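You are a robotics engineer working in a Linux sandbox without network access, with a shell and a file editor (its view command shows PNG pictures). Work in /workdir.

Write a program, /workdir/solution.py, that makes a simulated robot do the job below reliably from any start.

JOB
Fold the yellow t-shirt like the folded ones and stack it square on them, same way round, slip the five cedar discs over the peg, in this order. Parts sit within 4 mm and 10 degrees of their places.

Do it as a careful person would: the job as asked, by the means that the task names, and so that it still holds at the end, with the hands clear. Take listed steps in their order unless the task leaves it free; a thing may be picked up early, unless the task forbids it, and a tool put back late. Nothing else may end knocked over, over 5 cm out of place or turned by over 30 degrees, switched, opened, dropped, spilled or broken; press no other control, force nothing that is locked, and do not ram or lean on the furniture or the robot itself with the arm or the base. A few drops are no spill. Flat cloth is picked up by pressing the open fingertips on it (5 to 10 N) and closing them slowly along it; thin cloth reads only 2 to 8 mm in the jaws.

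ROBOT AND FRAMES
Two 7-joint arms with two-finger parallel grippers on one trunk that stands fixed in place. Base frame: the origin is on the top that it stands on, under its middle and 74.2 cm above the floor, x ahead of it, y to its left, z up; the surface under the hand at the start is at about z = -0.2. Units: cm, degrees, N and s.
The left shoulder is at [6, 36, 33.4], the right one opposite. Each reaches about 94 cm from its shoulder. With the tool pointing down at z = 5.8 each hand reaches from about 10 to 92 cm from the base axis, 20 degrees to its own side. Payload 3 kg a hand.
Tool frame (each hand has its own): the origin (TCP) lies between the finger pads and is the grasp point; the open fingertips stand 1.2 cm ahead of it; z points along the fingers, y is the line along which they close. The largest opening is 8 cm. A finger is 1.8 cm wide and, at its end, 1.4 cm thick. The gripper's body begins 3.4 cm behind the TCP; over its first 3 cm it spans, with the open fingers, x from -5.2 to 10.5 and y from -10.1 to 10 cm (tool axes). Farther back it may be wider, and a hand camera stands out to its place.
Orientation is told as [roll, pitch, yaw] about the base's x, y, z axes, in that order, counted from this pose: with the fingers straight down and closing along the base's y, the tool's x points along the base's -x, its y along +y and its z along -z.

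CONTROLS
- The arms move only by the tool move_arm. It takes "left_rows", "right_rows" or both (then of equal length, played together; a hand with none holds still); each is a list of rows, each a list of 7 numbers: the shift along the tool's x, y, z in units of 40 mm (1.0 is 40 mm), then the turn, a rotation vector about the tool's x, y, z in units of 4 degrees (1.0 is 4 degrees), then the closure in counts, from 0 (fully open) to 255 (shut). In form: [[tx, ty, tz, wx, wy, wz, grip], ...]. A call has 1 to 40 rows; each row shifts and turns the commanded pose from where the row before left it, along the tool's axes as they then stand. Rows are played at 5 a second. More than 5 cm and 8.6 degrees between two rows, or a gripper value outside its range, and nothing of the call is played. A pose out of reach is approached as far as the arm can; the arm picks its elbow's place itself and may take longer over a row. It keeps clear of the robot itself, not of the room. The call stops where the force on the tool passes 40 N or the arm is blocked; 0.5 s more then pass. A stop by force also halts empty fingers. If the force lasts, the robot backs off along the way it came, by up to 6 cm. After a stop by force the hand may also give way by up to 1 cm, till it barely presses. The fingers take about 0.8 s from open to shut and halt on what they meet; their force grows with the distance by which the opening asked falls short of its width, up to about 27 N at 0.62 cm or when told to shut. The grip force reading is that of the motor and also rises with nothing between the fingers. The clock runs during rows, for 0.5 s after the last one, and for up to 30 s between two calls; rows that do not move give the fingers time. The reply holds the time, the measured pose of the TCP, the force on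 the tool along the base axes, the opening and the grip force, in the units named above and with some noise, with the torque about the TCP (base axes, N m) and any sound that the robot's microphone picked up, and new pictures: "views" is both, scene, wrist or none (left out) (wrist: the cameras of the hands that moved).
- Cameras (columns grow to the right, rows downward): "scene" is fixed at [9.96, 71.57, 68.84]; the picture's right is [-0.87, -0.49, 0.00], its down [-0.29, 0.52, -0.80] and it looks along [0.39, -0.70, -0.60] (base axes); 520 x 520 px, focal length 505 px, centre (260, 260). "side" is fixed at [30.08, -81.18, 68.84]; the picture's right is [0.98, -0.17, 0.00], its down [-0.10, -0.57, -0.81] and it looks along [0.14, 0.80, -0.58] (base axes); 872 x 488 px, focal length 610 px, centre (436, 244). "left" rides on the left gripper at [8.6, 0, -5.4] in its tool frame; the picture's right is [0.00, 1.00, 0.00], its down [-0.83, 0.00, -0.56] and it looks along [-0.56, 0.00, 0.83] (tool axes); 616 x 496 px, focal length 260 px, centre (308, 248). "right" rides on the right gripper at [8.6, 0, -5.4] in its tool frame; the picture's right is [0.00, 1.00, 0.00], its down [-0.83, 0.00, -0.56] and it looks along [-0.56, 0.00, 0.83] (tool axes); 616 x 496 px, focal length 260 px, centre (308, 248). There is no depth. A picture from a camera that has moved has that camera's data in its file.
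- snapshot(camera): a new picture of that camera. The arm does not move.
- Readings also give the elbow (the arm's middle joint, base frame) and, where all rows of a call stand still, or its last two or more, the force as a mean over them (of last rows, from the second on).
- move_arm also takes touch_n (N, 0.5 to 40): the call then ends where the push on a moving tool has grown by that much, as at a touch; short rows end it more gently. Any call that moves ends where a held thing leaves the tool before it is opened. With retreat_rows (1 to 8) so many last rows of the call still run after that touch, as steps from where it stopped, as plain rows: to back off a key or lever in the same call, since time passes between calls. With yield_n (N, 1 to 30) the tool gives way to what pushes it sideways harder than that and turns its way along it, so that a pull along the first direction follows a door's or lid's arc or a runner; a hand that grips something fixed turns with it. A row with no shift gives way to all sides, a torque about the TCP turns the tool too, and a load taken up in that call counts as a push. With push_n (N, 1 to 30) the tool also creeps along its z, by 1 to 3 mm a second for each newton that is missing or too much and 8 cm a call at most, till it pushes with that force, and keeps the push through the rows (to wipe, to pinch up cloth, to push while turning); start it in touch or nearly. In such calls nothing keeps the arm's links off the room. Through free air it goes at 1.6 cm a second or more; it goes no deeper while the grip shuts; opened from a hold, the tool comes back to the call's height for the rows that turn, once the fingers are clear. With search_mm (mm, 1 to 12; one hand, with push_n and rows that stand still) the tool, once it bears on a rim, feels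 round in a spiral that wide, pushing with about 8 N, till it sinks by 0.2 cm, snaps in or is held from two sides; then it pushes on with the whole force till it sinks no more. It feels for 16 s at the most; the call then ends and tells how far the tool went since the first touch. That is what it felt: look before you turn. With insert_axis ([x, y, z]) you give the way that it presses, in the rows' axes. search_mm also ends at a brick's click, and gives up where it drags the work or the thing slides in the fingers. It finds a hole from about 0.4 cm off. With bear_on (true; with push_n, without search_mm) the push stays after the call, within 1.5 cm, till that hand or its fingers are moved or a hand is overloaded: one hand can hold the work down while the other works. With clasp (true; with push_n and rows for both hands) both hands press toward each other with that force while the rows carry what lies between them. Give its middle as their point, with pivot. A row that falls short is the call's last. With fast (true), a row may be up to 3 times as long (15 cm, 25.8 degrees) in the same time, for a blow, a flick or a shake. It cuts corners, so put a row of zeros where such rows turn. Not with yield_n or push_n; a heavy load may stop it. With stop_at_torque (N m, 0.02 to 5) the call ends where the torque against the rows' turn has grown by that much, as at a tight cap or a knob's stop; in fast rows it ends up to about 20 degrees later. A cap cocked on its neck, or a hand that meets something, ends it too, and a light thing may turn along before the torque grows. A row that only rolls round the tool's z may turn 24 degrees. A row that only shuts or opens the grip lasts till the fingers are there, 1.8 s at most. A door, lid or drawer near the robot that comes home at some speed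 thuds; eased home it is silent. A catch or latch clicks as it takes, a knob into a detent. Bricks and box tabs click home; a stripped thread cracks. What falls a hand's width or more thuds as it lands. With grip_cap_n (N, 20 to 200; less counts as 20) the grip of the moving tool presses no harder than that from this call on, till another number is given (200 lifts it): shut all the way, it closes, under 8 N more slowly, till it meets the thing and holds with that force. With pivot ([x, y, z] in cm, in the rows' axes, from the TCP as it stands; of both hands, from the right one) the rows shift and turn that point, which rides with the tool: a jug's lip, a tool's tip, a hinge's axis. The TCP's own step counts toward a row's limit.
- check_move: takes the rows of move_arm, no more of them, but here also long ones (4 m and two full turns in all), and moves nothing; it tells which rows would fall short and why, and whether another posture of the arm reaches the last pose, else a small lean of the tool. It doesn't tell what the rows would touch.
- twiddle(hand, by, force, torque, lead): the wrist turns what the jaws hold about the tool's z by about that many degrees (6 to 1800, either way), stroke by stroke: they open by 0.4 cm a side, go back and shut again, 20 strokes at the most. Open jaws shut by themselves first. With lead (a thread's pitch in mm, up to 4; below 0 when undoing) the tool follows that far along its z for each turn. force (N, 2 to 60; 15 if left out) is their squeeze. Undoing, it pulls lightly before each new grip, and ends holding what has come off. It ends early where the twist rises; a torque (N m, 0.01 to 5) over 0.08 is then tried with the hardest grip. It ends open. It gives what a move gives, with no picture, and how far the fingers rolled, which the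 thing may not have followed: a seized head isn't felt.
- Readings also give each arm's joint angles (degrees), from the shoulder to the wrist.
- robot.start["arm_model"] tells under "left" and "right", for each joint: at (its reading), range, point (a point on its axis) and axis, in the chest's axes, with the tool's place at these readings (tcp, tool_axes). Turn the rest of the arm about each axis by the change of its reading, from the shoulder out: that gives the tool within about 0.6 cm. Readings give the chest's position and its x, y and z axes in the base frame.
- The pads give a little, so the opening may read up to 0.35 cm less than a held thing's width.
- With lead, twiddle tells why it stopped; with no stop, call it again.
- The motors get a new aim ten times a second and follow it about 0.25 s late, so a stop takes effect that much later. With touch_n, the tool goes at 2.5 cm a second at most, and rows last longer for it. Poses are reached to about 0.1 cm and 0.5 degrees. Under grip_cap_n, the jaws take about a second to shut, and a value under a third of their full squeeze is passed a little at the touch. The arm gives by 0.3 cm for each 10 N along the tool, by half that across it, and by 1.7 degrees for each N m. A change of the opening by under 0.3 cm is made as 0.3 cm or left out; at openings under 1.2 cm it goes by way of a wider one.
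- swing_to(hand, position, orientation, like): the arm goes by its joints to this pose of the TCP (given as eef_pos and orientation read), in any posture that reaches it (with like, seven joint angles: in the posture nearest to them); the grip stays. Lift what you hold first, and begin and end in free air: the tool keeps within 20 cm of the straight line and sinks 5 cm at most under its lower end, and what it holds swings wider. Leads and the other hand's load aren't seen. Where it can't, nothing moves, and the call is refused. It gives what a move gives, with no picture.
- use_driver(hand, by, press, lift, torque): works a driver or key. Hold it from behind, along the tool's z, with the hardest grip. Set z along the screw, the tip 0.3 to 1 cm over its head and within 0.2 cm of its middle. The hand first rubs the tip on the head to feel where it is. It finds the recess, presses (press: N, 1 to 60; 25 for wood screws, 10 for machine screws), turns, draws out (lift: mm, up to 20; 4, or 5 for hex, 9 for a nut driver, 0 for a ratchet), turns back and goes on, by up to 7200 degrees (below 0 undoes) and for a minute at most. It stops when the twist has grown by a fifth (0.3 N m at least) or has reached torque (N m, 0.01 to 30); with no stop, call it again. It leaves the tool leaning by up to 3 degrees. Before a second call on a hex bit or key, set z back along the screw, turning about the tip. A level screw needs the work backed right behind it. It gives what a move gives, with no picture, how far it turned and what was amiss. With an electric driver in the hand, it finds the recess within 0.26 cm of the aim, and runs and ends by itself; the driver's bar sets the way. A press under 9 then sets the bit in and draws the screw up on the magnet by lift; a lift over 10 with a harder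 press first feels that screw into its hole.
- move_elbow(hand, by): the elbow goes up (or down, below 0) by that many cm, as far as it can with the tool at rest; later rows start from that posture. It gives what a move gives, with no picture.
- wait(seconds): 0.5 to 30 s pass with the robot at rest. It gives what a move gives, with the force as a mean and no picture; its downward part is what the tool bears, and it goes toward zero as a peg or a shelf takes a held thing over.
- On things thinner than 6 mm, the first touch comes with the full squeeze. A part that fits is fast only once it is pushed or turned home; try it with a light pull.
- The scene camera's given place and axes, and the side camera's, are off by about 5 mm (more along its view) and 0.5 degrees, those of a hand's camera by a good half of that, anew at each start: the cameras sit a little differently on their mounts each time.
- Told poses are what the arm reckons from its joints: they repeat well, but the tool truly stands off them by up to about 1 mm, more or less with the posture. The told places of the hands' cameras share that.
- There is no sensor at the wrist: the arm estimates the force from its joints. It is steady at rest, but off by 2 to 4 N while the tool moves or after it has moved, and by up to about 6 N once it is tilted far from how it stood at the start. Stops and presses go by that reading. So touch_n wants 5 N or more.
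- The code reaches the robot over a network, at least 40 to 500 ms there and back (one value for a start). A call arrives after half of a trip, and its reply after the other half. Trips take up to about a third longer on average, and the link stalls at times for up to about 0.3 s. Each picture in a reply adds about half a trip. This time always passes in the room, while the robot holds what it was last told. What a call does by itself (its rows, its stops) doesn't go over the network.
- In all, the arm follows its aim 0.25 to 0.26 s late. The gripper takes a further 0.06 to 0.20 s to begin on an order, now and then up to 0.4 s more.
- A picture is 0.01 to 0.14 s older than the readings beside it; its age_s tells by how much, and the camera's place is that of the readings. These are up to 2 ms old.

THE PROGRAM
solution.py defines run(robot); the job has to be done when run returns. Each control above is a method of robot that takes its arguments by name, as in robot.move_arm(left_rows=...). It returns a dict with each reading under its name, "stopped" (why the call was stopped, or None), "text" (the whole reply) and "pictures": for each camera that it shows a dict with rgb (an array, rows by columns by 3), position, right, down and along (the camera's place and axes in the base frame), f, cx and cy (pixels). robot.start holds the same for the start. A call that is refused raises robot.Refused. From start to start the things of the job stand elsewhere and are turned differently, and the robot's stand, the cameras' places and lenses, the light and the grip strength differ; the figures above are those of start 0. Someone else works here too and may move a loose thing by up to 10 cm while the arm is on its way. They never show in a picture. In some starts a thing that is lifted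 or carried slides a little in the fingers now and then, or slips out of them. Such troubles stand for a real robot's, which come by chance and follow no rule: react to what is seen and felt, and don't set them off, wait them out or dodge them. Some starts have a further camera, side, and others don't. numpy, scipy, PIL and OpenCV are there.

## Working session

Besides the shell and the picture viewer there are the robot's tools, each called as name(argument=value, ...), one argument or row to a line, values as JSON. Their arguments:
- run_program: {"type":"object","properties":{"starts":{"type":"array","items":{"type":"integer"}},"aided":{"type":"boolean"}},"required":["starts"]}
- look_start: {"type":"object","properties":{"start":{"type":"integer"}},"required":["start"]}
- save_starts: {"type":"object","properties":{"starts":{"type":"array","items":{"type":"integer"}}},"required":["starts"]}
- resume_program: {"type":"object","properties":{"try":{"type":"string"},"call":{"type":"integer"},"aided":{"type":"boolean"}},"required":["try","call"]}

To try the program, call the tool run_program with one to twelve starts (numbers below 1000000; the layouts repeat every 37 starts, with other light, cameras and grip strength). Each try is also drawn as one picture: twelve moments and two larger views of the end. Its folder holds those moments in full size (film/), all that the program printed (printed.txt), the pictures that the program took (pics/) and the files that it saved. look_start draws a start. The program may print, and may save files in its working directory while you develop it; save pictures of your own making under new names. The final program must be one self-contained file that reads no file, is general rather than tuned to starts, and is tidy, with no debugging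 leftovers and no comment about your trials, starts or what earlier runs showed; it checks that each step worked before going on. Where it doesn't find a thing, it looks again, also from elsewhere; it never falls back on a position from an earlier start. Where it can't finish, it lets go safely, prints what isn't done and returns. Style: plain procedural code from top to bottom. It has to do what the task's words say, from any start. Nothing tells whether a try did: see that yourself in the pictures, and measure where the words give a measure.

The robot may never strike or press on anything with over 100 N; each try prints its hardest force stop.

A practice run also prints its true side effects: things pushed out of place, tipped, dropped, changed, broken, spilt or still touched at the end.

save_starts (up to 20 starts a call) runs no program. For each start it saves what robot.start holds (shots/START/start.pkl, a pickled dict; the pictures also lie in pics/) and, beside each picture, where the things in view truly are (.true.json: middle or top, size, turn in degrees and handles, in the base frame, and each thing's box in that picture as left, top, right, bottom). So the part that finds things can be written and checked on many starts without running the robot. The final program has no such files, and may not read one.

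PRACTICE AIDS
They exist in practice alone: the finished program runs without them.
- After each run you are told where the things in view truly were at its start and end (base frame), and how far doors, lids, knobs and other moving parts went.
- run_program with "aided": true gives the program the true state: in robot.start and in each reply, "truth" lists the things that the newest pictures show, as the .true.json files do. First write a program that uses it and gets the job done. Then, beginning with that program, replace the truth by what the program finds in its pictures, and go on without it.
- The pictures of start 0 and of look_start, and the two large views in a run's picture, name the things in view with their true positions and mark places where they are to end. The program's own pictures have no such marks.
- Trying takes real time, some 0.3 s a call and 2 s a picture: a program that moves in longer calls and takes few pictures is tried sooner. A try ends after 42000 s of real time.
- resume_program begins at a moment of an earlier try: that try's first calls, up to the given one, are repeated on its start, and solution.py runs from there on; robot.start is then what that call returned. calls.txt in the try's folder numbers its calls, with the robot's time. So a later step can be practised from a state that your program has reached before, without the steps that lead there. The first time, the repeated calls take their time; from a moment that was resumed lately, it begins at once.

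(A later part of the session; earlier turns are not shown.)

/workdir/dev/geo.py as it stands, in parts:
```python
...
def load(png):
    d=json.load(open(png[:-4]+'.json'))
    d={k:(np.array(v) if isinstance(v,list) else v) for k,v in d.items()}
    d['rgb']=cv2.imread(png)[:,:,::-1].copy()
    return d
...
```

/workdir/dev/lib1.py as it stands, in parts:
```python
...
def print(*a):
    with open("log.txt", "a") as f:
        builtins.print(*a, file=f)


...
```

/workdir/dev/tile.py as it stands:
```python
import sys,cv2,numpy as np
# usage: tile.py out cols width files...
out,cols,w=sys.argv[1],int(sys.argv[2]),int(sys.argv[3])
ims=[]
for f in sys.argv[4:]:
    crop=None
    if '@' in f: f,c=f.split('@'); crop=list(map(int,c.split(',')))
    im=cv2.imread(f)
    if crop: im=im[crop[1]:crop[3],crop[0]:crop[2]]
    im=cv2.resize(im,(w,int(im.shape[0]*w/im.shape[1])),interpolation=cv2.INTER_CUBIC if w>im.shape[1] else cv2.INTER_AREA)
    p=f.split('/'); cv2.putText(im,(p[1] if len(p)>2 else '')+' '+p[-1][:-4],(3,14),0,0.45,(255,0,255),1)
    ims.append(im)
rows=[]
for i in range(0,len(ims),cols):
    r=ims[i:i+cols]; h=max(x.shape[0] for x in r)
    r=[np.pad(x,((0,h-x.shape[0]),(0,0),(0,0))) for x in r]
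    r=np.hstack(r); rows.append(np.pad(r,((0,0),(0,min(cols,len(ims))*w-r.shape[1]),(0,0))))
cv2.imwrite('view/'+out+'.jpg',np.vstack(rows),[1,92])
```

```bash
cd /workdir && cat src/3_model.py src/4_plan.py
```

```text
# ---------------------------------------------------------------- how the shirt lies

SHIRT_RIM = resample(SHIRT, 1.5)
SHIRT_DEPTH = depth_in(region(SHIRT + (40, 0)))


def in_shirt(points):
    return sample(SHIRT_DEPTH, points + (40, 0))


def past_crease(lie, points):
    """A lie is [x, y, turn, crease angle, crease offset]: the flat shirt, folded once along a line, on the table."""
    return (points - (0, 21)) @ unit(lie[3]) - lie[4]


def mirrored(lie, points):
    return points - 2 * past_crease(lie, points)[..., None] * unit(lie[3])


def on_table(lie, points):
    points = np.asarray(points, float)
    return out_of(frame_at(lie[:2], lie[2]), np.where(past_crease(lie, points)[..., None] > 0, mirrored(lie, points), points))


def misfit(lie, shirt):
    rim = into(frame_at(lie[:2], lie[2]), shirt["outline"][::2])
    inside = np.minimum(np.maximum(in_shirt(rim), in_shirt(mirrored(lie, rim))), -past_crease(lie, rim) - 0.3)
    outside = np.minimum(sample(shirt["depth"], on_table(lie, SHIRT_RIM)), 0)
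    dot = 0 if shirt["dot"] is None else max(0, length(on_table(lie, DOT) - shirt["dot"]) - 1.5)
    return np.r_[inside, outside, [dot] * 8]


def refine(lie, shirt):
    for scale in (2.0, 0.7):
        lie = optimize.least_squares(misfit, lie, args=(shirt,), loss="cauchy", f_scale=scale, x_scale=[1, 1, 3, 3, 1], max_nfev=20).x
    return np.minimum(abs(misfit(lie, shirt)), 4).mean(), lie


def fit_shirt(shirt):
    """The lie that explains the shirt's outline best, and its mean error."""
    angles = np.arange(0, 360, 5)
    rays = unit(angles)
    seen = (shirt["outline"] @ rays.T).max(0)
    turned = (np.arange(len(angles)) - np.arange(len(angles))[:, None]) % len(angles)
    guesses = []
    for angle in range(0, 360, 10):
        for offset in range(0, 28, 2):
            extent = (on_table([0, 0, 0, angle, offset], SHIRT_RIM) @ rays.T).max(0)
            gaps = seen - extent[turned]
            shifts = 2 * gaps @ rays / len(angles)
            errors = abs(gaps - shifts @ rays.T).mean(1)
            for turn in np.flatnonzero((errors < np.roll(errors, 1)) & (errors <= np.roll(errors, -1)) & (errors < 2.2)):
                lie = np.r_[shifts[turn], angles[turn], angle, offset]
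                guesses.append((np.minimum(abs(misfit(lie, shirt)), 4).mean(), lie))
    starts = []
    for error, lie in sorted(guesses, key=lambda guess: guess[0]):
        if len(starts) < 10 and all(abs(wrap(lie[2:4] - other[2:4])).max() > 25 for other in starts):
            starts.append(lie)
    return min([refine(lie, shirt) for lie in starts], key=lambda fit: fit[0], default=(np.inf, None))


def face_of(lie, shirt):
    """1 if the main part of the shirt lies face up, -1 if face down, 0 if that can't be seen."""
    part = -1 if past_crease(lie, DOT) > 0 else 1
    if abs(past_crease(lie, DOT)) < 1:
        return 0
    if shirt["dot"] is not None:
        return part
    return -part if in_shirt(mirrored(lie, DOT)) < -1 else 0


def lies_single(lie, point):
    return abs(past_crease(lie, point)) < 3 or in_shirt(mirrored(lie, point)) < -1.5


def inward_from(shirt, point):
    ring = unit(np.arange(0, 360, 10))
    return unit(heading(np.clip(sample(shirt["depth"], point + 2.5 * ring) + 0.3, 0, 0.6) @ ring))


def tips_of(shirt):
    """Corners that stick out of the outline, sharpest first: (bluntness, where to pinch, inward direction)."""
    outline = shirt["outline"]
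    blunt = sample(cv2.GaussianBlur(shirt["mask"].astype(np.float32), (0, 0), 3.0 * PX), outline)
    corners = np.flatnonzero(blunt == ndimage.minimum_filter1d(blunt, 13, mode="wrap"))
    tips = [(blunt[i], outline[i], inward_from(shirt, outline[i])) for i in corners[np.argsort(blunt[corners])]]
    return [(b, point + 1.4 * inward, inward) for b, point, inward in tips if sample(world["free"], point + 1.4 * inward) > 1.5]


# ---------------------------------------------------------------- planning holds and lays

def pair(left, right, height, rolls=(0,)):
    """Both hands' poses at two points, with the cameras outward and the wrists leaning apart, and their leeway.

    rolls are further leans across the hands' line, to choose from."""
    line, width = heading(left - right), length(left - right)
    stop, room = {}, [(115 - abs(wrap(line - 90))) / 6, width - 6]
    leans = [(lean, least, roll) for roll in rolls for lean, least in ((10, 22), (20, 0), (0, 28), (-12, 38))]
    for hand, point, outward in (("left", left, line), ("right", right, line + 180)):
        poses = np.array([place(hand, point, world["table_z"] + height, outward + 180, roll + lean * unit(outward))
                          for lean, _, roll in leans])
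        rooms = np.minimum(leeway(hand, poses), [width - least for _, least, _ in leans])
        best = np.argmax(np.minimum(rooms, 2.5), axis=0)[None]
        stop[hand] = np.take_along_axis(poses, best[..., None], 0)[0]
        room.append(np.take_along_axis(rooms, best, 0)[0])
    return stop, np.min(room, axis=0)


def left_first(a, b):
    return abs(wrap(heading(a - b) - 95)) < 90


def pinch_room(a, b, either_way=True):
    first = np.expand_dims(left_first(a, b) | (not either_way), -1)
    room = pair(np.where(first, a, b), np.where(first, b, a), PINCH_Z)[1]
    return np.min([room, 2 * sample(world["free"], a) - 3, 2 * sample(world["free"], b) - 3], axis=0)


def strain(room):
    return 1.4 * np.maximum(0, 2.5 - room) ** 2


def placements(shape, lines):
    """Frames (origin, toward the left hand, toward the trailing cloth) in which a shape lies on bare table, and their cost."""
    x, y, line, side = (g.ravel() for g in np.meshgrid(np.arange(-16, 11, 2), np.arange(-16, 17, 2), lines, (-90, 90)))
    frames = np.stack([out_of(world["work"], np.c_[x, y]), unit(line), unit(line + side)], 1)
    frames[:, 0] = out_of(frames, -(shape.min(0) + shape.max(0)) / 2)
    cost = 8 * np.mean(np.maximum(0, 1.5 - sample(world["free"], out_of(frames, shape))) ** 2, axis=1)
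    keep = cost < cost.min() + 25
    return frames[keep], (cost + 0.02 * np.hypot(x, y))[keep]


def lay_stop(frames, width, behind, height, roll=0):
    ends = [out_of(frames, (side * width / 2, behind)) for side in (1, -1)]
    return pair(*ends, height, [-r * frames[..., 2, :] for r in (roll, ROLL - roll, -ROLL)])


def plan_lay(held, face, then):
    """Where to lay the shirt down when the hands hold these two points of it (left, right).

    face is 1 if the flat shirt's u and v are counted as seen from its front, -1 if from its back, and 0 if
    either side may end up on top. then(lands) gives the cost of the steps that follow, from where points land."""
    width = length(held[0] - held[1])
    hold = frame_at(held.mean(0), heading(held[0] - held[1]))
    hold[2] *= np.sign(into(hold, np.array([0, 21.0]))[1])

    def hanging(points):
        along, down = np.moveaxis(into(hold, np.asarray(points, float)), -1, 0)
        return np.stack([along, abs(down) - 1], -1)

    shape = hanging(SHIRT_RIM[::2])
    drop = shape[:, 1].max() + 1
    frames, cost = placements(shape, np.arange(30, 151, 10))
    cost = cost + 30 * (face * np.linalg.det(frames[:, 1:]) * np.linalg.det(hold[1:]) < 0)
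    room = np.minimum(lay_stop(frames, width, 0, LAY_Z, ROLL)[1], lay_stop(frames, width, 0, LAY_Z + 7, ROLL)[1])
    order = np.argsort(cost + 3 * strain(room))[:1500]
    frames, cost, room = frames[order], cost[order], room[order]
    cost = cost + then(lambda point: out_of(frames, hanging(point)))
    plans = []
    for short in (-3, 0, 3, 6, 9):
        rooms = np.minimum(room, lay_stop(frames, width + 2, drop - short, drop + 4)[1])
        costs = cost + 3 * strain(rooms) + 1000 * (rooms < 0) + 0.12 * (short + 3) ** 2
        best = np.argmin(costs)
        plans.append({"cost": costs[best], "frame": frames[best], "width": width, "drop": drop, "run": drop - short})
    return min(plans, key=lambda plan: plan["cost"])


def side_of(name, side):
    return LANDMARKS[name] * (side, 1)


def crease_ends(side):
    u = world["pile"]["size"][1] / 2 - 0.25
    return np.array([[side * u, 1.3], [side * u, np.interp(u, *HALF_SHIRT[[6, 5]].T) - 1.3]])


def cross_ends():
    """Where the left and the right hand lift the shirt once its sides are folded."""
    depth, width = world["pile"]["size"]
    return np.array([[side * (width / 2 - 3.9), SHIRT[:, 1].max() - depth - 0.5] for side in (1, -1)])


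def later_cost(step, side, lands):
    """How hard the steps after this one will be, given where the shirt's points land."""
    def cost(a, b):
        return np.minimum(strain(pinch_room(lands(a), lands(b))), 60)

    if step == "sleeves":
        return np.minimum(*[cost(side_of("hem", s), side_of("sleeve", -s))
                            + 20 * ~left_first(lands(side_of("hem", s)), lands(side_of("sleeve", -s))) for s in (1, -1)])
    if step == "diagonal":
        return cost(side_of("hem", side), side_of("shoulder", side))
    if step == "edge":
        return np.minimum(cost(*crease_ends(1)), cost(*crease_ends(-1)))
    return 2 * cost(*crease_ends(-side)) + 3 * strain(pinch_room(*map(lands, cross_ends()), False))


def pinch_spot(shirt, lie, point, inward=None):
    """Where to pinch a point of the shirt's rim, and how far the outline misses it there."""
    ring = unit(np.arange(0, 360, 10))
    if inward is None:
        inward = unit(heading((in_shirt(point + 2.5 * ring) > 0) @ ring))
        expected, within = on_table(lie, [point, point + inward])
        found = shirt["outline"][np.argmin(length(shirt["outline"] - (expected + 4 * (expected - within))))]
        return found + 1.5 * inward_from(shirt, found), length(found - expected)
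    steps = np.arange(-4, 8, 0.2)
    line = on_table(lie, point + steps[:, None] * inward)
    first = np.argmax(sample(shirt["depth"], line) > 1.2)
    return line[first], abs(steps[first])


def holds_on(shirt, lie):
    """The two-handed holds that this lie offers, each a step on the way to the first side fold."""
    face = face_of(lie, shirt)
    choices = [("sleeves", 1, [side_of("sleeve", 1), side_of("sleeve", -1)])]
    for side in (1, -1):
        choices += [("diagonal", side, [side_of("hem", side), side_of("sleeve", -side)]),
                    ("edge", side, [side_of("hem", side), side_of("shoulder", side)])]
        if face == 1 and all(past_crease(lie, crease_ends(side)) < -3):
            choices.append(("crease", side, crease_ends(side)))
    holds = []
    for step, side, held in choices:
        inward = np.array([[0, 1], [0, -1]]) if step == "crease" else [None, None]
        spots, misses = zip(*[pinch_spot(shirt, lie, point, way) for point, way in zip(held, inward)])
        room = pinch_room(*spots)
        if room < 0 or max(misses) > 3.9 or not all(lies_single(lie, point) for point in held):
            continue
        order = [0, 1] if left_first(*spots) else [1, 0]
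        holds.append({"step": step, "side": side, "held": np.array(held)[order], "spots": np.array(spots)[order],
                      "face": face * (step in ("edge", "crease")),
                      "cost": 45 * STEPS.index(step) + 2 * strain(room) + 4 * sum(np.maximum(0, np.array(misses) - 1) ** 2)})
    return sorted(holds, key=lambda hold: hold["cost"])


def best_hold(shirt, lie, last):
    best = None
    for hold in holds_on(shirt, lie):
        hold["cost"] += 40 * last.count(hold["step"])
        if best is None or hold["cost"] < best["cost"]:
            hold["lay"] = plan_lay(hold["held"], hold["face"], lambda lands: later_cost(hold["step"], hold["side"], lands))
            hold["cost"] += hold["lay"]["cost"]
            if hold["lay"]["cost"] < 1000 and (best is None or hold["cost"] < best["cost"]):
                best = hold
    return best


def hold_by_tips(shirt):
    """Two far-apart corners of a shirt whose lie isn't known."""
    tips, best = tips_of(shirt)[:6], None
    for blunt_a, a, _ in tips:
        for blunt_b, b, _ in tips:
            if length(a - b) > 33 and left_first(a, b) and pinch_room(a, b) > 0:
                cost = 60 * (blunt_a + blunt_b) - length(a - b) + strain(pinch_room(a, b))
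                if best is None or cost < best["cost"]:
                    best = {"step": "tips", "spots": np.array([a, b]), "cost": cost}
    if best:
        best["lay"] = plan_lay(np.array([side_of("hem", 1), side_of("sleeve", -1)]), 0, lambda lands: later_cost("diagonal", 1, lands))
    return best if best and best["lay"]["cost"] < 1000 else None


def plan_trail(hand):
    """Stops along which one hand trails the hanging shirt out, so that both its ends can be pinched."""
    shape = np.array([[-24, 0], [-10, 5], [-10, -5], [5, 9], [5, -9], [22, 6], [22, -6]], float)
    frames, cost = placements(shape, np.arange(30, 171, 10))
    cost = cost + sum(np.minimum(strain(pinch_room(out_of(frames, (20, t)), out_of(frames, (-22, 0)))), 30) for t in (-5, 5))
    now, way, plans = pose(hand), 1 if hand == "right" else -1, []
    for run in (48, 40, 30, 20, 10):
        line = heading(frames[:, 1])
        yaw = line + 180 * (hand == "left")
        low = place(hand, out_of(frames, (-22 * way, 0)), world["table_z"] + LAY_Z, yaw, -10 * unit(yaw))
        high = place(hand, out_of(frames, ((run - 22) * way, 0)), world["table_z"] + 53, yaw, -10 * unit(yaw))
        room = np.minimum(leeway(hand, low), leeway(hand, high))
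        costs = cost + 3 * strain(room) + 1000 * (room < 0) + 2 * (48 - run)
        plans.append((costs.min(), high[np.argmin(costs)], low[np.argmin(costs)]))
    high, low = min(plans, key=lambda plan: plan[0])[1:]
    return [{hand: q} for q in (raised(now, max(0, world["table_z"] + 30 - now[2])), high, low)]
```

```bash
cd /workdir && cat src/5_shirt.py; cat dev/res.py dev/r1.py; ls; ls runs 2>/dev/null | tail -40
```

```text
# ---------------------------------------------------------------- handling the shirt

def has_cloth(hand):
    return world["gap"][hand] == 0 and reading(hand, "finger_gap") > 0.08


def pinch(stop, opening=3.0):
    """Press the open fingertips on the cloth and close them slowly. True if every hand has cloth."""
    above = {hand: raised(q, 13) for hand, q in stop.items()}
    if len(stop) == 2:
        apart = 6 * unit(heading(stop["left"] - stop["right"]))
        wide = {"left": above["left"] + np.r_[apart, 0, 0, 0, 0], "right": above["right"]}
        if not (travel({"left": (2 * pose("left") + wide["left"]) / 3, "right": above["right"]}, wide, above, gap=opening) and go(stop)):
            return False
    else:
        if not (travel(above, gap=opening) and go({hand: raised(q, 4) for hand, q in stop.items()})):
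            return False
        go(stop, speed=2.5, touch_n=9)
    closing = np.linspace(opening, 0, int(opening / 0.75) + 1)
    grip(stop, [opening] * 2 + list(closing) + [0], push_n=6.5)
    if min(reading(hand, "finger_force") for hand in stop) < 15:
        grip(stop, [0] * 3)
    return all(map(has_cloth, stop))


def carry(*stops, **options):
    return go(*stops, **options) and all(map(has_cloth, stops[0]))


def trail_out(hand):
    """Let the shirt hang from one hand, then trail it out along the table."""
    stops = plan_trail(hand)
    other = HANDS[hand == "left"]
    if length(pose(other)[:3] - rest_pose(other)[:3]) > 2:
        look_from({other: rest_pose(other)})
    if carry(*stops[:2], speed=30, turn=60) or has_cloth(hand):
        go(stops[2])
    let_go([hand], 3)


def give_up_hold():
    """After a hold went wrong, get the shirt back onto the table and the hands off it."""
    holding = [hand for hand in HANDS if has_cloth(hand)]
    high = holding and pose(holding[-1])[2] > world["table_z"] + 6
    keep = holding[-1:] if high else []
    others = [hand for hand in HANDS if hand not in keep and world["gap"][hand] < 8]
    if others:
        let_go(others, 4)
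    if keep:
        trail_out(keep[0])
    return False


def lay_stops(frame, width, run, drop, rise=0.0):
    """The way down from a hanging hold: along a slope, so that the cloth is laid behind the hands."""
    return [lay_stop(frame, width, behind, rise + height, roll)[0]
            for behind, height, roll in [(run, drop + 4, 0), (3, LAY_Z + 3, ROLL), (0, LAY_Z, ROLL)]]


def lift_and_lay(hold):
    """Pinch two points, let the shirt hang taut between them, and lay it down as planned."""
    lay, spots = hold["lay"], hold["spots"]
    frame, run, height = lay["frame"], lay["run"], lay["drop"] + 4
    width = length(spots[0] - spots[1]) - 1.5
    if hold["step"] != "tips":
        width = np.clip(width, lay["width"] - 6, lay["width"] - 1)
    if not (pinch(pair(*spots, PINCH_Z)[0])
            and carry(pair(*spots, 14)[0], lay_stop(frame, width, run, height)[0], speed=28, turn=55)):
        return give_up_hold()
    spread = np.r_[(lay["width"] + 2.5 - width) / 2 * frame[1], 0, 0, 0, 0]
    go({"left": pose("left") + spread, "right": pose("right") - spread}, speed=1.6, touch_n=5)
    width = length(pose("left")[:2] - pose("right")[:2]) - 0.8
    if not (all(map(has_cloth, HANDS)) and carry(*lay_stops(frame, width, run, lay["drop"]))):
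        return give_up_hold()
    let_go(HANDS, 3)
    return True


def lift_by_a_tip(shirt, missed):
    """Pinch the sharpest corner of a heap, deeper after each miss, and trail the shirt out by it."""
    choices = []
    for blunt, point, inward in tips_of(shirt):
        for hand in HANDS:
            yaws = heading(inward) + np.array([0, 180, 30, -30, 60, -60])
            for lean in (0, 15, -15):
                poses = place(hand, point + missed * inward, world["table_z"] + PINCH_Z, yaws, -lean * unit(yaws))
                costs = 100 * blunt + 3 * strain(leeway(hand, poses)) + np.arange(6) + abs(lean) / 10 + 20 * (hand == "left")
                choices.append((costs.min(), hand, poses[np.argmin(costs)]))
    if not choices:
        return False
    hand, q = min(choices, key=lambda choice: choice[0])[1:]
    if hand == "left":
        look_from({"right": rest_pose("right")})
    if not pinch({hand: q}, 3.4):
        return give_up_hold()
    trail_out(hand)
    return True


def fold_first_side():
    """Open the shirt out, hold by hold, until it lies face up with one side folded under. Gives its lie."""
    done, missed = [], 0
    while world["moves_left"] > 0:
        world["moves_left"] -= 1
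        shirt = look_at_shirt()
        if shirt is None:
            return None
        error, lie = fit_shirt(shirt)
        hold = best_hold(shirt, lie, done[-3:-1]) if error < 0.75 else None
        if hold is None and done[-2:] != ["tips", "tips"]:
            hold = hold_by_tips(shirt)
        done.append(hold["step"] if hold else "trail")
        if hold is None:
            missed = 0 if lift_by_a_tip(shirt, missed) else missed + 1
        elif lift_and_lay(hold) and hold["step"] == "crease":
            frame, side = hold["lay"]["frame"], hold["side"]
            turn = heading(frame[1]) - heading(hold["held"][0] - hold["held"][1])
            origin = out_of(frame_at(out_of(frame, (0, -1)), turn), -hold["held"].mean(0))
            return np.r_[origin, turn, 90 - 90 * side, abs(hold["held"][0, 0])]
    return None


def fold_second_side(lie):
    """Check the first fold, then lift the other side at its crease and lay it so that its flap goes under."""
    shirt = look_at_shirt()
    if shirt is None:
        return None
    side = -np.sign(unit(lie[3])[0])
    error, lie = refine(lie, shirt)
    if error > 0.9 or abs(past_crease(lie, crease_ends(-side))).max() > 2.5:
        return None
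    spots = np.array([pinch_spot(shirt, lie, point, np.array([0, way]))[0] for point, way in zip(crease_ends(side), (1, -1))])
    spots = spots if left_first(*spots) else spots[::-1]
    inward = -side * unit(lie[2])
    frame = np.array([spots.mean(0) + 1.0 * inward, unit(heading(spots[0] - spots[1])), inward])
    width, strip = length(spots[0] - spots[1]) - 0.3, world["pile"]["size"][1]
    rising = [lay_stop(frame, width, behind, height)[0] for behind, height in [(1, 6), (strip / 2, strip - 3), (strip - 1, strip + 0.5)]]
    if not (pinch(pair(*spots, PINCH_Z)[0]) and carry(*rising) and carry(*lay_stops(frame, width, strip - 2, strip - 4.5), speed=14)):
        give_up_hold()
        return None
    let_go(HANDS, 3)
    return lie[2]


def stack_on_pile(turn):
    """Check the strip, lift it across its middle, and lay it on the pile with the hem half underneath."""
    look_at_pile()
    shirt = look_at_shirt()
    if shirt is None:
        return False
    strip, size = box_of(shirt["outline"], turn)
    depth, width = world["pile"]["size"]
    if abs(size[0] - width) > 4 or abs(size[1] - SHIRT[:, 1].max()) > 4:
        return False
    spots = out_of(strip, cross_ends() - (0, SHIRT[:, 1].max() - size[1] / 2))
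    pile = world["pile"]["frame"]
    frame = np.array([out_of(pile, (depth / 2 - WIDE_PINCH / 2, 0.3)), pile[2], -pile[1]])
    stops = lay_stops(frame, length(spots[0] - spots[1]) + 0.5, depth - 1.5, depth - 2, PILE_TOP)
    if not (pinch(pair(*spots, PINCH_Z + 0.2)[0], WIDE_PINCH)
            and carry(pair(*spots, depth + 12)[0], {hand: raised(q, 5) for hand, q in stops[0].items()}) and carry(*stops, speed=14)):
        return give_up_hold()
    # The rear fingers stroke the pinched loop over, so that it lies flat.
    grip(HANDS, [2.5])
    stroked = {hand: pose(hand) + np.r_[4.5 * pile[1], 0.3, 0, 0, 0] for hand in HANDS}
    go(stroked, speed=8)
    go({hand: raised(pose(hand), 8) for hand in HANDS})
    return True


# ---- resume harness
def load_world(robot, run_dir):
    world.update(pickle.load(open("/workdir/runs/%s/world.pkl" % run_dir, "rb")))
    world.update(robot=robot, reply=robot.start, gap=dict.fromkeys(HANDS, 8))


def snap(*cams):
    for c in cams:
        try:
            picture(c)
        except Exception as e:
            log("no", c)
    t = DEV["truth"].get("yellow t-shirt")
    if t:
        c = np.array(t["own_corners"])
        log("   hem apart %.1f sleeves apart %.1f" % (length(c[0] - c[1]), length(c[2] - c[3])), "z", r1(c[:, 2]), "gaps", [(reading(h, "finger_gap"), reading(h, "finger_force")) for h in HANDS])


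def final_look():
    pile = world["pile"]["frame"]
    look_from({"left": eye_pose("left", out_of(pile, (0, 0)), 36, heading(pile[1]), 6), "right": rest_pose("right")})
    s = find_shirt(picture("left"), 6)
    f, size = box_of(s["outline"], heading(pile[1]))
    t = DEV["truth"].get("yellow t-shirt")
    log("FINAL", r1(into(pile, f[0])), r1(wrap(heading(f[1]) - heading(pile[1]))), r1(size), "fill %.2f" % (area(s["mask"]) / size.prod()), t and {k: t[k] for k in ("size", "top_z") if k in t}, t and r1(into(pile, np.array(t["own_corners"] + [t["neck"]])[:, :2])))


def run(robot):
    load_world(robot, "010_start%d" % START)
    shirt = find_shirt(picture("right"))
    c = CELLS[shirt["mask"]].mean(0)
    strip, size = box_of(shirt["outline"], heading(shirt["dot"] - c) - 90)
    log("strip", r1(size))
    depth = 22.9
    INSET, OPEN, PUSH = 4.2, 7.0, 6
    spots = out_of(strip, [(s * (size[0] / 2 - INSET), size[1] / 2 - depth - 0.3) for s in (1, -1)])
    pile = world["pile"]["frame"]
    frame = np.array([out_of(pile, (depth / 2 - 1.0, 0.3)), pile[2], -pile[1]])
    apart = length(spots[0] - spots[1]) - 0.2
    stops = lay_stops(frame, apart, depth + 1, depth, PILE_TOP)
    stop = pair(*spots, PINCH_Z + 0.2)[0]
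    above = {hand: raised(q, 8) for hand, q in stop.items()}
    wide = {"left": above["left"] + np.r_[6 * unit(heading(spots[0] - spots[1])), 0, 0, 0, 0], "right": above["right"]}
    travel({"left": (2 * pose("left") + wide["left"]) / 3, "right": above["right"]}, wide, gap=OPEN)
    go(above, stop)
    grip(stop, [OPEN] * 3 + list(np.linspace(OPEN, 0, 10)[1:]) + [0] * 4, push_n=PUSH)
    log("pinch", [(reading(h, "finger_gap"), reading(h, "finger_force"), round(pose(h)[2] - world["table_z"], 2)) for h in stop])
    go(pair(*spots, 12)[0])
    snap("left", "right", "side")
    go(pair(*spots, depth + PILE_TOP + 8)[0], {h: raised(q, 4) for h, q in stops[0].items()})
    snap("left", "right", "side", "scene")
    go(*stops, speed=14)
    let_go(HANDS, 3)
    final_look()
dev
pics
runs
shots
solution.py
src
start0
view
005_start8
006_start0
006_start18
006_start25
006_start33
006_start7
007_start136
007_start25
007_start62
007_start99
008_start14
008_start6
008_start9
009_start173
009_start210
009_start247
009_start25
009_start62
009_start99
010_start370
010_start377
010_start379
010_start383
010_start384
010_start394
010_start395
010_start403
011_start379
012_start395
013_start395
014_start0
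014_start384
015_start0
015_start18
016_start0
016_start26
016_start32
016_start370
017_start0
017_start18
```

View /workdir/start0/pics/000_scene.png

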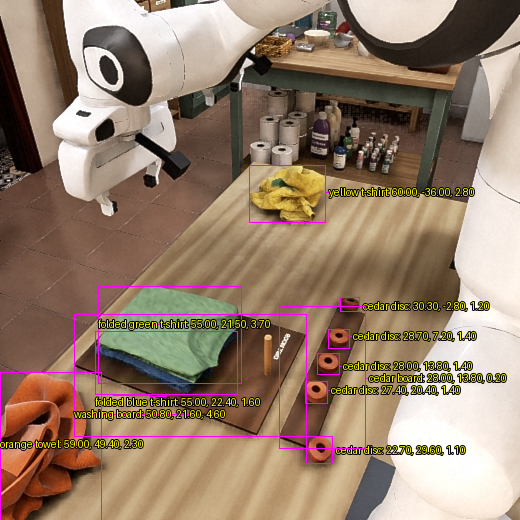

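```bash
cd /workdir && cat dev/r3.py; cat dev/geo.py; cat dev/fk.py; ls shots/32 shots/32/pics; python3 - <<'E'
import json,glob,numpy as np
for s in range(37):
    T={}
    D=[]
    for f in glob.glob('/workdir/shots/%d/pics/*.true.json'%s):
        j=json.load(open(f))
        for t in (j if isinstance(j,list) else j['things']):
            if t['name']=='cedar disc':
                c=np.array(t['centre'])
                if all(np.linalg.norm(c-d)>1 for d in D): D.append(c)
    out=[]
    for d in D:
        dl=np.hypot(d[0]-6,d[1]-36);dr=np.hypot(d[0]-6,d[1]+36);dp=np.hypot(d[0],d[1])
        if min(dl,dr)<19 or dp<14: out.append((np.round(d,1).tolist(),'L%.1f'%dl if dl<19 else 'R%.1f'%dr if dr<19 else '', 'P%.1f'%dp if dp<14 else ''))
    print(s,len(D),out)
E
```

```text
def run(robot):
    world.update(robot=robot, reply=robot.start, gap=dict.fromkeys(HANDS, 5.5), table_z=0.0, obstacles={})
    hand = "left" if START == 0 else "right"
    other = HANDS[hand == "left"]
    s = 1 if hand == "right" else -1
    data = []
    for az in (0, 35, 70, 105):
        travel({other: place(other, SHOULDER[other][:2] + 38 * unit(s * az), 42, s * az), hand: place(hand, (32, 0), 22, 0)})
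        log(az, reading(other, "joint angles"))
        for xy in np.array([(15.6, 27.7), (10.7, 24.1), (18.5, 34), (5, 22)]) * (1, s):
            away = heading(xy - SHOULDER[other][:2])
            for cam in range(-150, 181, 30):
                for off in (-30, 0, 30):
                    yaw = away + cam + 180
                    qs = place(hand, xy, 1.8, yaw, np.arange(0, 50, 2)[:, None] * unit(away + off))
                    low = (qs[:, None, :3] + HULL @ np.swapaxes(tool_axes(qs), -1, -2))[..., 2].min(-1)
                    q = qs[np.flatnonzero(low > 0.3).max()]
                    r = robot.check_move(**{hand + "_rows": rows_through(hand, np.array([np.r_[pose(hand)[:3], (pose(hand)[3] + q[3]) / 2, 0, 0], q - np.r_[14 * tool_axes(q)[:, 2], 0, 0, 0], q]))})
                    data.append((hand, az, tuple(xy), cam, off, length(q[4:]), leeway(hand, q), r["text"]))
    pickle.dump(data, open("data.pkl", "wb"))
import numpy as np,cv2,json,pickle
def load(png):
    d=json.load(open(png[:-4]+'.json'))
    d={k:(np.array(v) if isinstance(v,list) else v) for k,v in d.items()}
    d['rgb']=cv2.imread(png)[:,:,::-1].copy()
    return d
def proj(p,P):
    d=np.asarray(P,float)-p['position']
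    z=d@p['along']
    return np.stack([p['cx']+p['f']*(d@p['right'])/z,p['cy']+p['f']*(d@p['down'])/z],-1),z
def ortho(p,z0,x0=-20,x1=100,y0=-110,y1=80,s=5):
    xs=x1-(np.arange(int((x1-x0)*s))+.5)/s; ys=y1-(np.arange(int((y1-y0)*s))+.5)/s
    X,Y=np.meshgrid(xs,ys,indexing='ij')
    uv,z=proj(p,np.stack([X,Y,X*0+z0],-1))
    uv[z<1]=-100
    return cv2.remap(p['rgb'],(uv[...,0]-.5).astype('f'),(uv[...,1]-.5).astype('f'),cv2.INTER_LINEAR)
import pickle,numpy as np
from scipy.spatial.transform import Rotation as Ro
AM=pickle.load(open('/workdir/shots/0/start.pkl','rb'))['arm_model']
def fk(h,j):
    m=AM[h]; P=np.array(m['point']+[m['tcp']]); A=np.array(m['axis']+m['tool_axes'])
    for i in range(7):
        R=Ro.from_rotvec(A[i]/np.linalg.norm(A[i])*(j[i]-m['at'][i]),degrees=True)
        P[i+1:]=P[i]+R.apply(P[i+1:]-P[i]); A[i+1:]=R.apply(A[i+1:])
    return P+[0,0,33.4],A
shots/32:
pics
start.pkl

shots/32/pics:
000_left.json
000_left.png
000_left.true.json
000_right.json
000_right.png
000_right.true.json
000_scene.json
000_scene.png
000_scene.true.json
000_side.json
000_side.png
000_side.true.json
0 5 [([22.7, 29.6, 1.1], 'L17.9', '')]
1 5 []
2 5 [([11.4, 4.9, 1.2], '', 'P12.4'), ([13.7, 20.1, 1.4], 'L17.7', '')]
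3 5 []
4 5 []
5 5 [([24.3, 31.9, 0.6], 'L18.8', '')]
6 5 [([12.7, -2.7, 1.2], '', 'P13.0'), ([13.2, 3.9, 1.2], '', 'P13.8')]
7 5 []
8 5 []
9 5 [([11.4, -2.9, 1.4], '', 'P11.8')]
10 5 []
11 5 [([15.4, 19.7, 0.8], 'L18.8', ''), ([14.3, 26.2, 0.8], 'L12.8', '')]
12 5 [([11.2, 20.6, 1.3], 'L16.3', '')]
13 5 [([10.9, -0.1, 1.2], '', 'P10.9'), ([7.9, 6.9, 1.2], '', 'P10.5'), ([7.9, 19.8, 1.2], 'L16.3', '')]
14 5 [([8.1, -9.3, 1.1], '', 'P12.3'), ([11.4, -4.3, 1.1], '', 'P12.2'), ([13.0, 2.1, 1.1], '', 'P13.2')]
15 5 []
16 5 []
17 5 [([11.6, -5.0, 0.7], '', 'P12.6'), ([13.0, 1.5, 0.7], '', 'P13.1')]
18 5 []
19 5 [([12.0, 21.6, 0.7], 'L15.6', '')]
20 5 [([11.2, 1.6, 1.3], '', 'P11.3')]
21 5 []
22 5 []
23 5 []
24 5 []
25 5 []
26 5 [([13.8, 19.8, 0.7], 'L18.0', ''), ([15.6, 27.7, 0.8], 'L12.7', '')]
27 5 []
28 5 []
29 5 []
30 5 []
31 5 []
32 5 [([10.7, -24.1, 1.1], 'R12.8', ''), ([10.0, -0.1, 1.1], '', 'P10.0'), ([11.8, 7.4, 1.3], '', 'P13.9')]
33 5 []
34 5 []
35 5 []
36 5 []
```

```bash
cd /workdir && ls runs/016_start32 runs/016_start32/pics | head -80; cat runs/017_start0/printed.txt | head -60
```

```text
runs/016_start32:
calls.txt
film
film.png
log.txt
o01.pkl
o01.png
o02.pkl
o02.png
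pics
printed.txt
solution.py
world.pkl

runs/016_start32/pics:
000_left.json
000_left.png
000_right.json
000_right.png
000_scene.json
000_scene.png
000_side.json
000_side.png
002_left.json
002_left.png
004_left.json
004_left.png
005_right.json
005_right.png
014_left.json
014_left.png
017_right.json
017_right.png
020_right.json
020_right.png
023_right.json
023_right.png
025_right.json
025_right.png
041_right.json
041_right.png
043_right.json
043_right.png
045_right.json
045_right.png
054_right.json
054_right.png
100_left.json
100_left.png
1033_right.json
1033_right.png
1077_right.json
1077_right.png
1120_right.json
1120_right.png
114_right.json
114_right.png
131_right.json
131_right.png
186_left.json
186_left.png
199_right.json
199_right.png
214_right.json
214_right.png
264_left.json
264_left.png
274_right.json
274_right.png
379_left.json
379_left.png
392_right.json
392_right.png
406_right.json
406_right.png
487_left.json
487_left.png
498_right.json
498_right.png
512_right.json
```

```bash
cd /workdir && python3 dev/tile.py a 2 800 shots/32/pics/000_side.png shots/26/pics/000_side.png shots/11/pics/000_scene.png shots/26/pics/000_scene.png; python3 - <<'E'
import pickle,numpy as np
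AM=pickle.load(open('/workdir/shots/0/start.pkl','rb'))['arm_model']
for h in AM:
    print(h,{k:(np.round(v,1).tolist() if not isinstance(v,str) else v) for k,v in AM[h].items()} if isinstance(AM[h],dict) else AM[h])
d=pickle.load(open('/workdir/runs/017_start18/data.pkl','rb'))
import collections,re
c=collections.Counter((x[2],re.sub(r'[-\d.]+','#',x[7])[:230]) for x in d)
for k,v in c.most_common(14): print(v,k)
E
```

```text
Traceback (most recent call last):
  File "<stdin>", line 4, in <module>
numpy._core._exceptions._UFuncOutputCastingError: Cannot cast ufunc 'multiply' output from dtype('float64') to dtype('bool') with casting rule 'same_kind'
```

View /workdir/view/a.jpg

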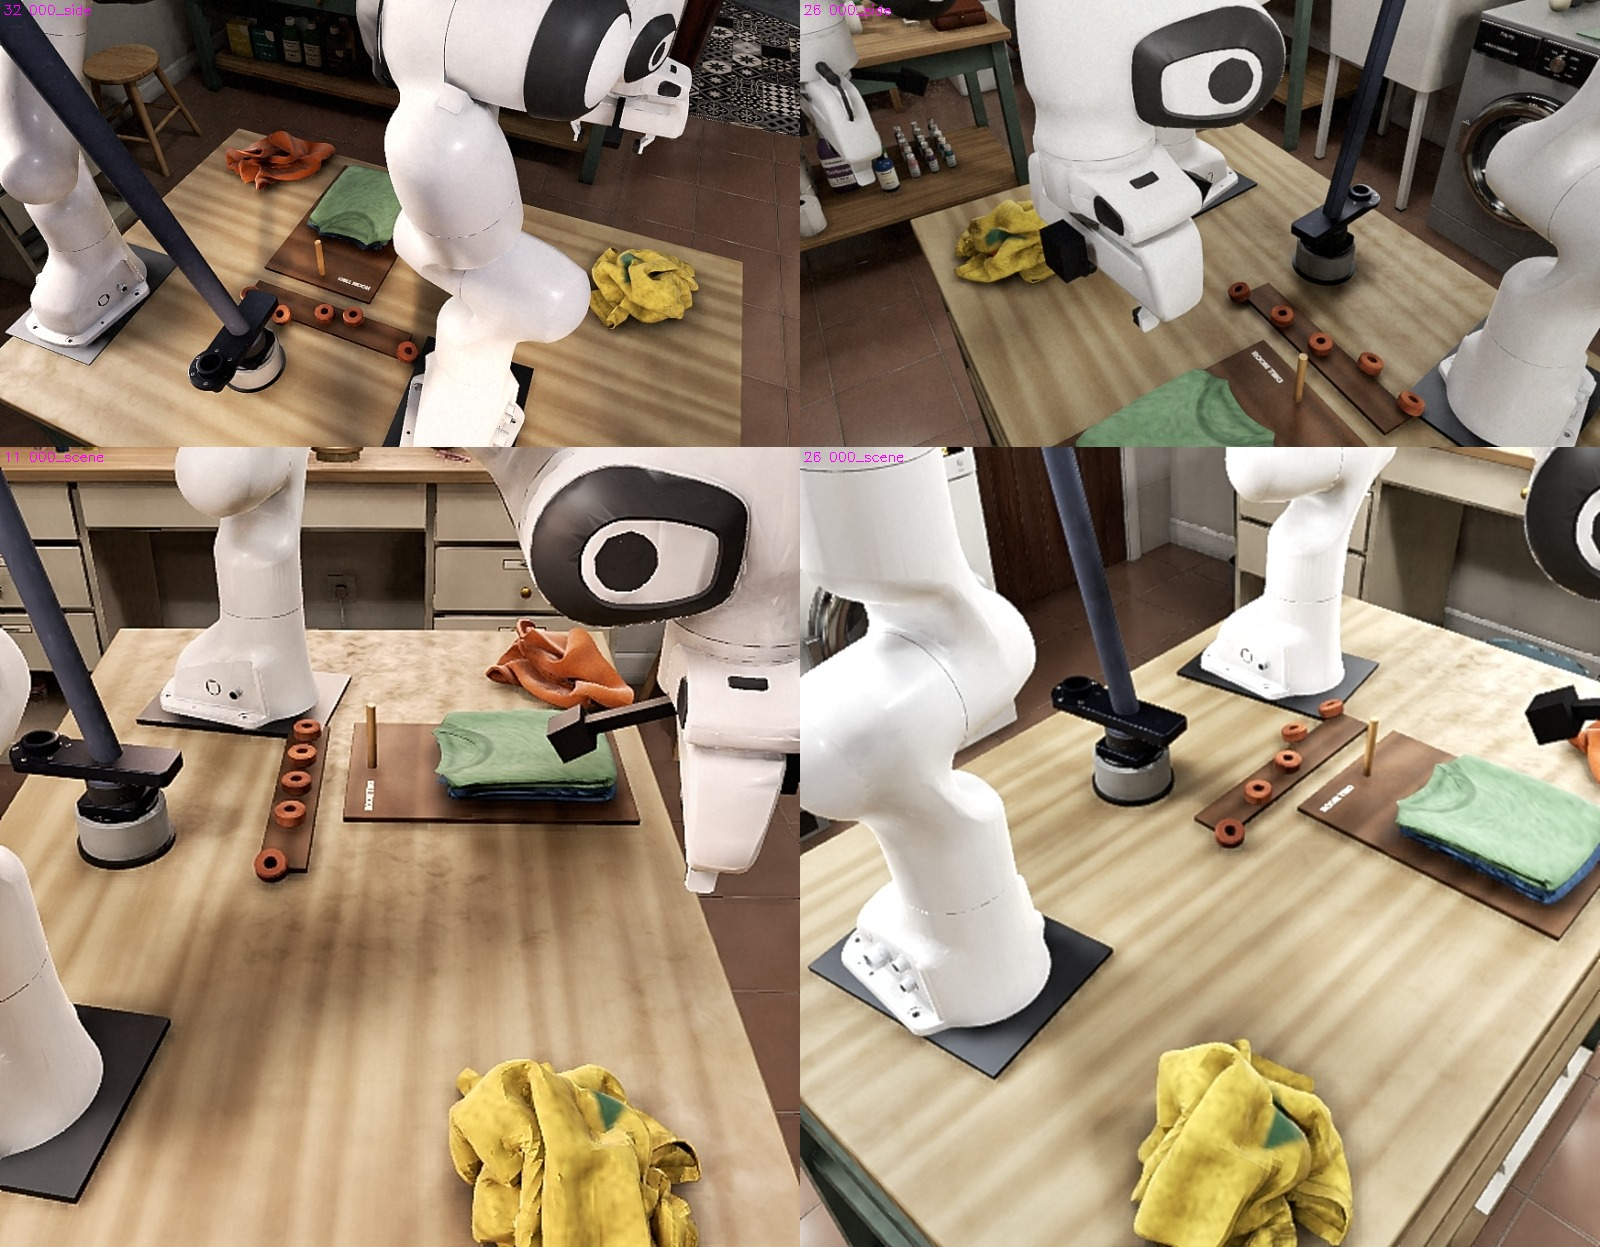

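```bash
cd /workdir && python3 - <<'E'
import pickle,numpy as np
AM=pickle.load(open('/workdir/shots/0/start.pkl','rb'))['arm_model']
print({k:v for k,v in AM['right'].items()})
d=pickle.load(open('/workdir/runs/017_start18/data.pkl','rb'))
import collections,re
c=collections.Counter((tuple(map(float,x[2])),re.sub(r'[-\d.]+','#',x[7])[:330]) for x in d)
for k,v in c.most_common(14): print(v,k)
for x in d:
    if x[2][0]==15.6 and x[1]==70 and x[4]==0: print(x[3:7],x[7][:300])
E
```

```text
{'at': [13.78, 16.31, 3.84, 97.16, -1.2, 66.55, 18.0], 'range': [[-164.0, 164.0], [-99.0, 99.0], [-164.0, 164.0], [6.0, 174.0], [-164.0, 164.0], [-33.0, 179.0], [-209.0, 119.0]], 'point': [[6.0, -36.0, 0.0], [6.0, -36.0, 0.0], [14.62, -33.89, 30.33], [22.16, -31.47, 28.02], [58.86, -19.77, 20.31], [58.86, -19.77, 20.31], [67.23, -17.06, 9.61]], 'axis': [[0.0, 0.0, 1.0], [-0.2382, 0.9712, 0.0], [0.2728, 0.0669, 0.9597], [-0.3001, 0.9537, 0.0188], [0.8729, 0.2825, -0.3978], [-0.308, 0.9514, -0.0004], [0.0003, -0.0003, -1.0]], 'slides': [False, False, False, False, False, False, False], 'tcp': [67.23, -17.07, -0.39], 'tool_axes': [[-1.0, 0.0011, -0.0003], [0.0011, 1.0, -0.0003], [0.0003, -0.0003, -1.0]]}
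72 ((10.7, 24.1), "right hand would fall short: row # (row #: the arm would meet the robot's body; short by # cm and # degrees; no clear posture reaches the last pose from here)")
71 ((15.6, 27.7), "right hand would fall short: row # (row #: the arm would meet the robot's body; short by # cm and # degrees; no clear posture reaches the last pose from here; it does with the tool turned by [#, #, #] degrees about the base axes)")
68 ((15.6, 27.7), "right hand would fall short: row # (row #: the arm would meet the robot's body; short by # cm and # degrees; no clear posture reaches the last pose from here)")
68 ((10.7, 24.1), "right hand would fall short: row # (row #: the arm would meet the robot's body; short by # cm and # degrees; no clear posture reaches the last pose from here; it does with the tool turned by [#, #, #] degrees about the base axes)")
56 ((18.5, 34.0), "right hand would fall short: row # (row #: the arm would meet the robot's body; short by # cm and # degrees; no clear posture reaches the last pose from here)")
54 ((18.5, 34.0), "right hand would fall short: row # (row #: the arm would meet the robot's body; short by # cm and # degrees; no clear posture reaches the last pose from here; it does with the tool turned by [#, #, #] degrees about the base axes)")
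40 ((5.0, 22.0), "right hand would fall short: row # (row #: the arm would meet the robot's body; short by # cm and # degrees; no clear posture reaches the last pose from here; it does with the tool turned by [#, #, #] degrees about the base axes)")
25 ((5.0, 22.0), "right hand would fall short: row #, # (row #: the arm would meet the robot's body; short by # cm and # degrees; no clear posture reaches the last pose from here; it does with the tool turned by [#, #, #] degrees about the base axes)")
24 ((5.0, 22.0), 'every row is in reach')
23 ((5.0, 22.0), "right hand would fall short: row #, # (row #: the arm would meet the robot's body; short by # cm and # degrees; no clear posture reaches the last pose from here)")
12 ((5.0, 22.0), "right hand would fall short: row # (row #: the arm would meet the robot's body; short by # cm and # degrees; no clear posture reaches the last pose from here)")
10 ((18.5, 34.0), 'right hand would fall short: row # (row #: the arm would meet the other arm; short by # cm and # degrees; no clear posture reaches the last pose from here)')
8 ((18.5, 34.0), 'right hand would fall short: row #, # (row #: the arm is stretched; short by # cm and # degrees; no clear posture reaches the last pose from here)')
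8 ((5.0, 22.0), "right hand would fall short: row # (row #: the arm would meet the robot's body; short by # cm and # degrees; another posture of the arm reaches the last pose)")
(-150, 0, np.float64(34.0), np.float64(-3.8036741064428794)) right hand would fall short: row 3 (row 3: the arm would meet the robot's body; short by 3.1 cm and 0.0 degrees; no clear posture reaches the last pose from here; it does with the tool turned by [4.0, 14.0, 4.0] degrees about the base axes)
(-120, 0, np.float64(26.000000000000004), np.float64(-4.4393056328361205)) right hand would fall short: row 3 (row 3: the arm would meet the robot's body; short by 7.3 cm and 0.0 degrees; no clear posture reaches the last pose from here)
(-90, 0, np.float64(26.000000000000004), np.float64(-4.604644427702094)) right hand would fall short: row 3 (row 3: the arm would meet the robot's body; short by 7.7 cm and 0.0 degrees; no clear posture reaches the last pose from here)
(-60, 0, np.float64(26.000000000000004), np.float64(-4.937080828858558)) right hand would fall short: row 3 (row 3: the arm would meet the robot's body; short by 7.4 cm and 0.0 degrees; no clear posture reaches the last pose from here)
(-30, 0, np.float64(26.000000000000004), np.float64(-0.6040078085583804)) right hand would fall short: row 3 (row 3: the arm would meet the robot's body; short by 1.2 cm and 0.0 degrees; no clear posture reaches the last pose from here; it does with the tool turned by [-4.0, 13.0, 6.0] degrees about the base axes)
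(0, 0, np.float64(24.0), np.float64(-0.8993187738734907)) right hand would fall short: row 3 (row 3: the arm would meet the robot's body; short by 1.9 cm and 0.0 degrees; no clear posture reaches the last pose from here; it does with the tool turned by [0.0, 14.0, 4.0] degrees about the base axes)
(30, 0, np.float64(26.000000000000004), np.float64(0.06241108886479019)) right hand would fall short: row 3 (row 3: the arm would meet the robot's body; short by 1.3 cm and 0.0 degrees; no clear posture reaches the last pose from here; it does with the tool turned by [14.0, -2.0, -6.0] degrees about the base axes)
(60, 0, np.float64(26.000000000000004), np.float64(-4.4393056328361205)) right hand would fall short: row 3 (row 3: the arm would meet the other arm; short by 7.4 cm and 0.0 degrees; no clear posture reaches the last pose from here)
(90, 0, np.float64(26.000000000000004), np.float64(-4.604644427702093)) right hand would fall short: row 3 (row 3: the arm would meet the other arm; short by 7.7 cm and 0.0 degrees; no clear posture reaches the last pose from here)
(120, 0, np.float64(26.000000000000004), np.float64(-4.93708082885856)) right hand would fall short: row 3 (row 3: the arm would meet the robot's body; short by 7.4 cm and 0.0 degrees; no clear posture reaches the last pose from here)
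(150, 0, np.float64(34.0), np.float64(-3.5658669785407398)) right hand would fall short: row 3 (row 3: the arm would meet the robot's body; short by 2.9 cm and 0.0 degrees; no clear posture reaches the last pose from here; it does with the tool turned by [7.0, 13.0, 2.0] degrees about the base axes)
(180, 0, np.float64(46.0), np.float64(-2.2052302671138815)) right hand would fall short: row 3 (row 3: the arm would meet the robot's body; short by 1.3 cm and 0.0 degrees; no clear posture reaches the last pose from here; it does with the tool turned by [1.0, 13.0, 8.0] degrees about the base axes)
```

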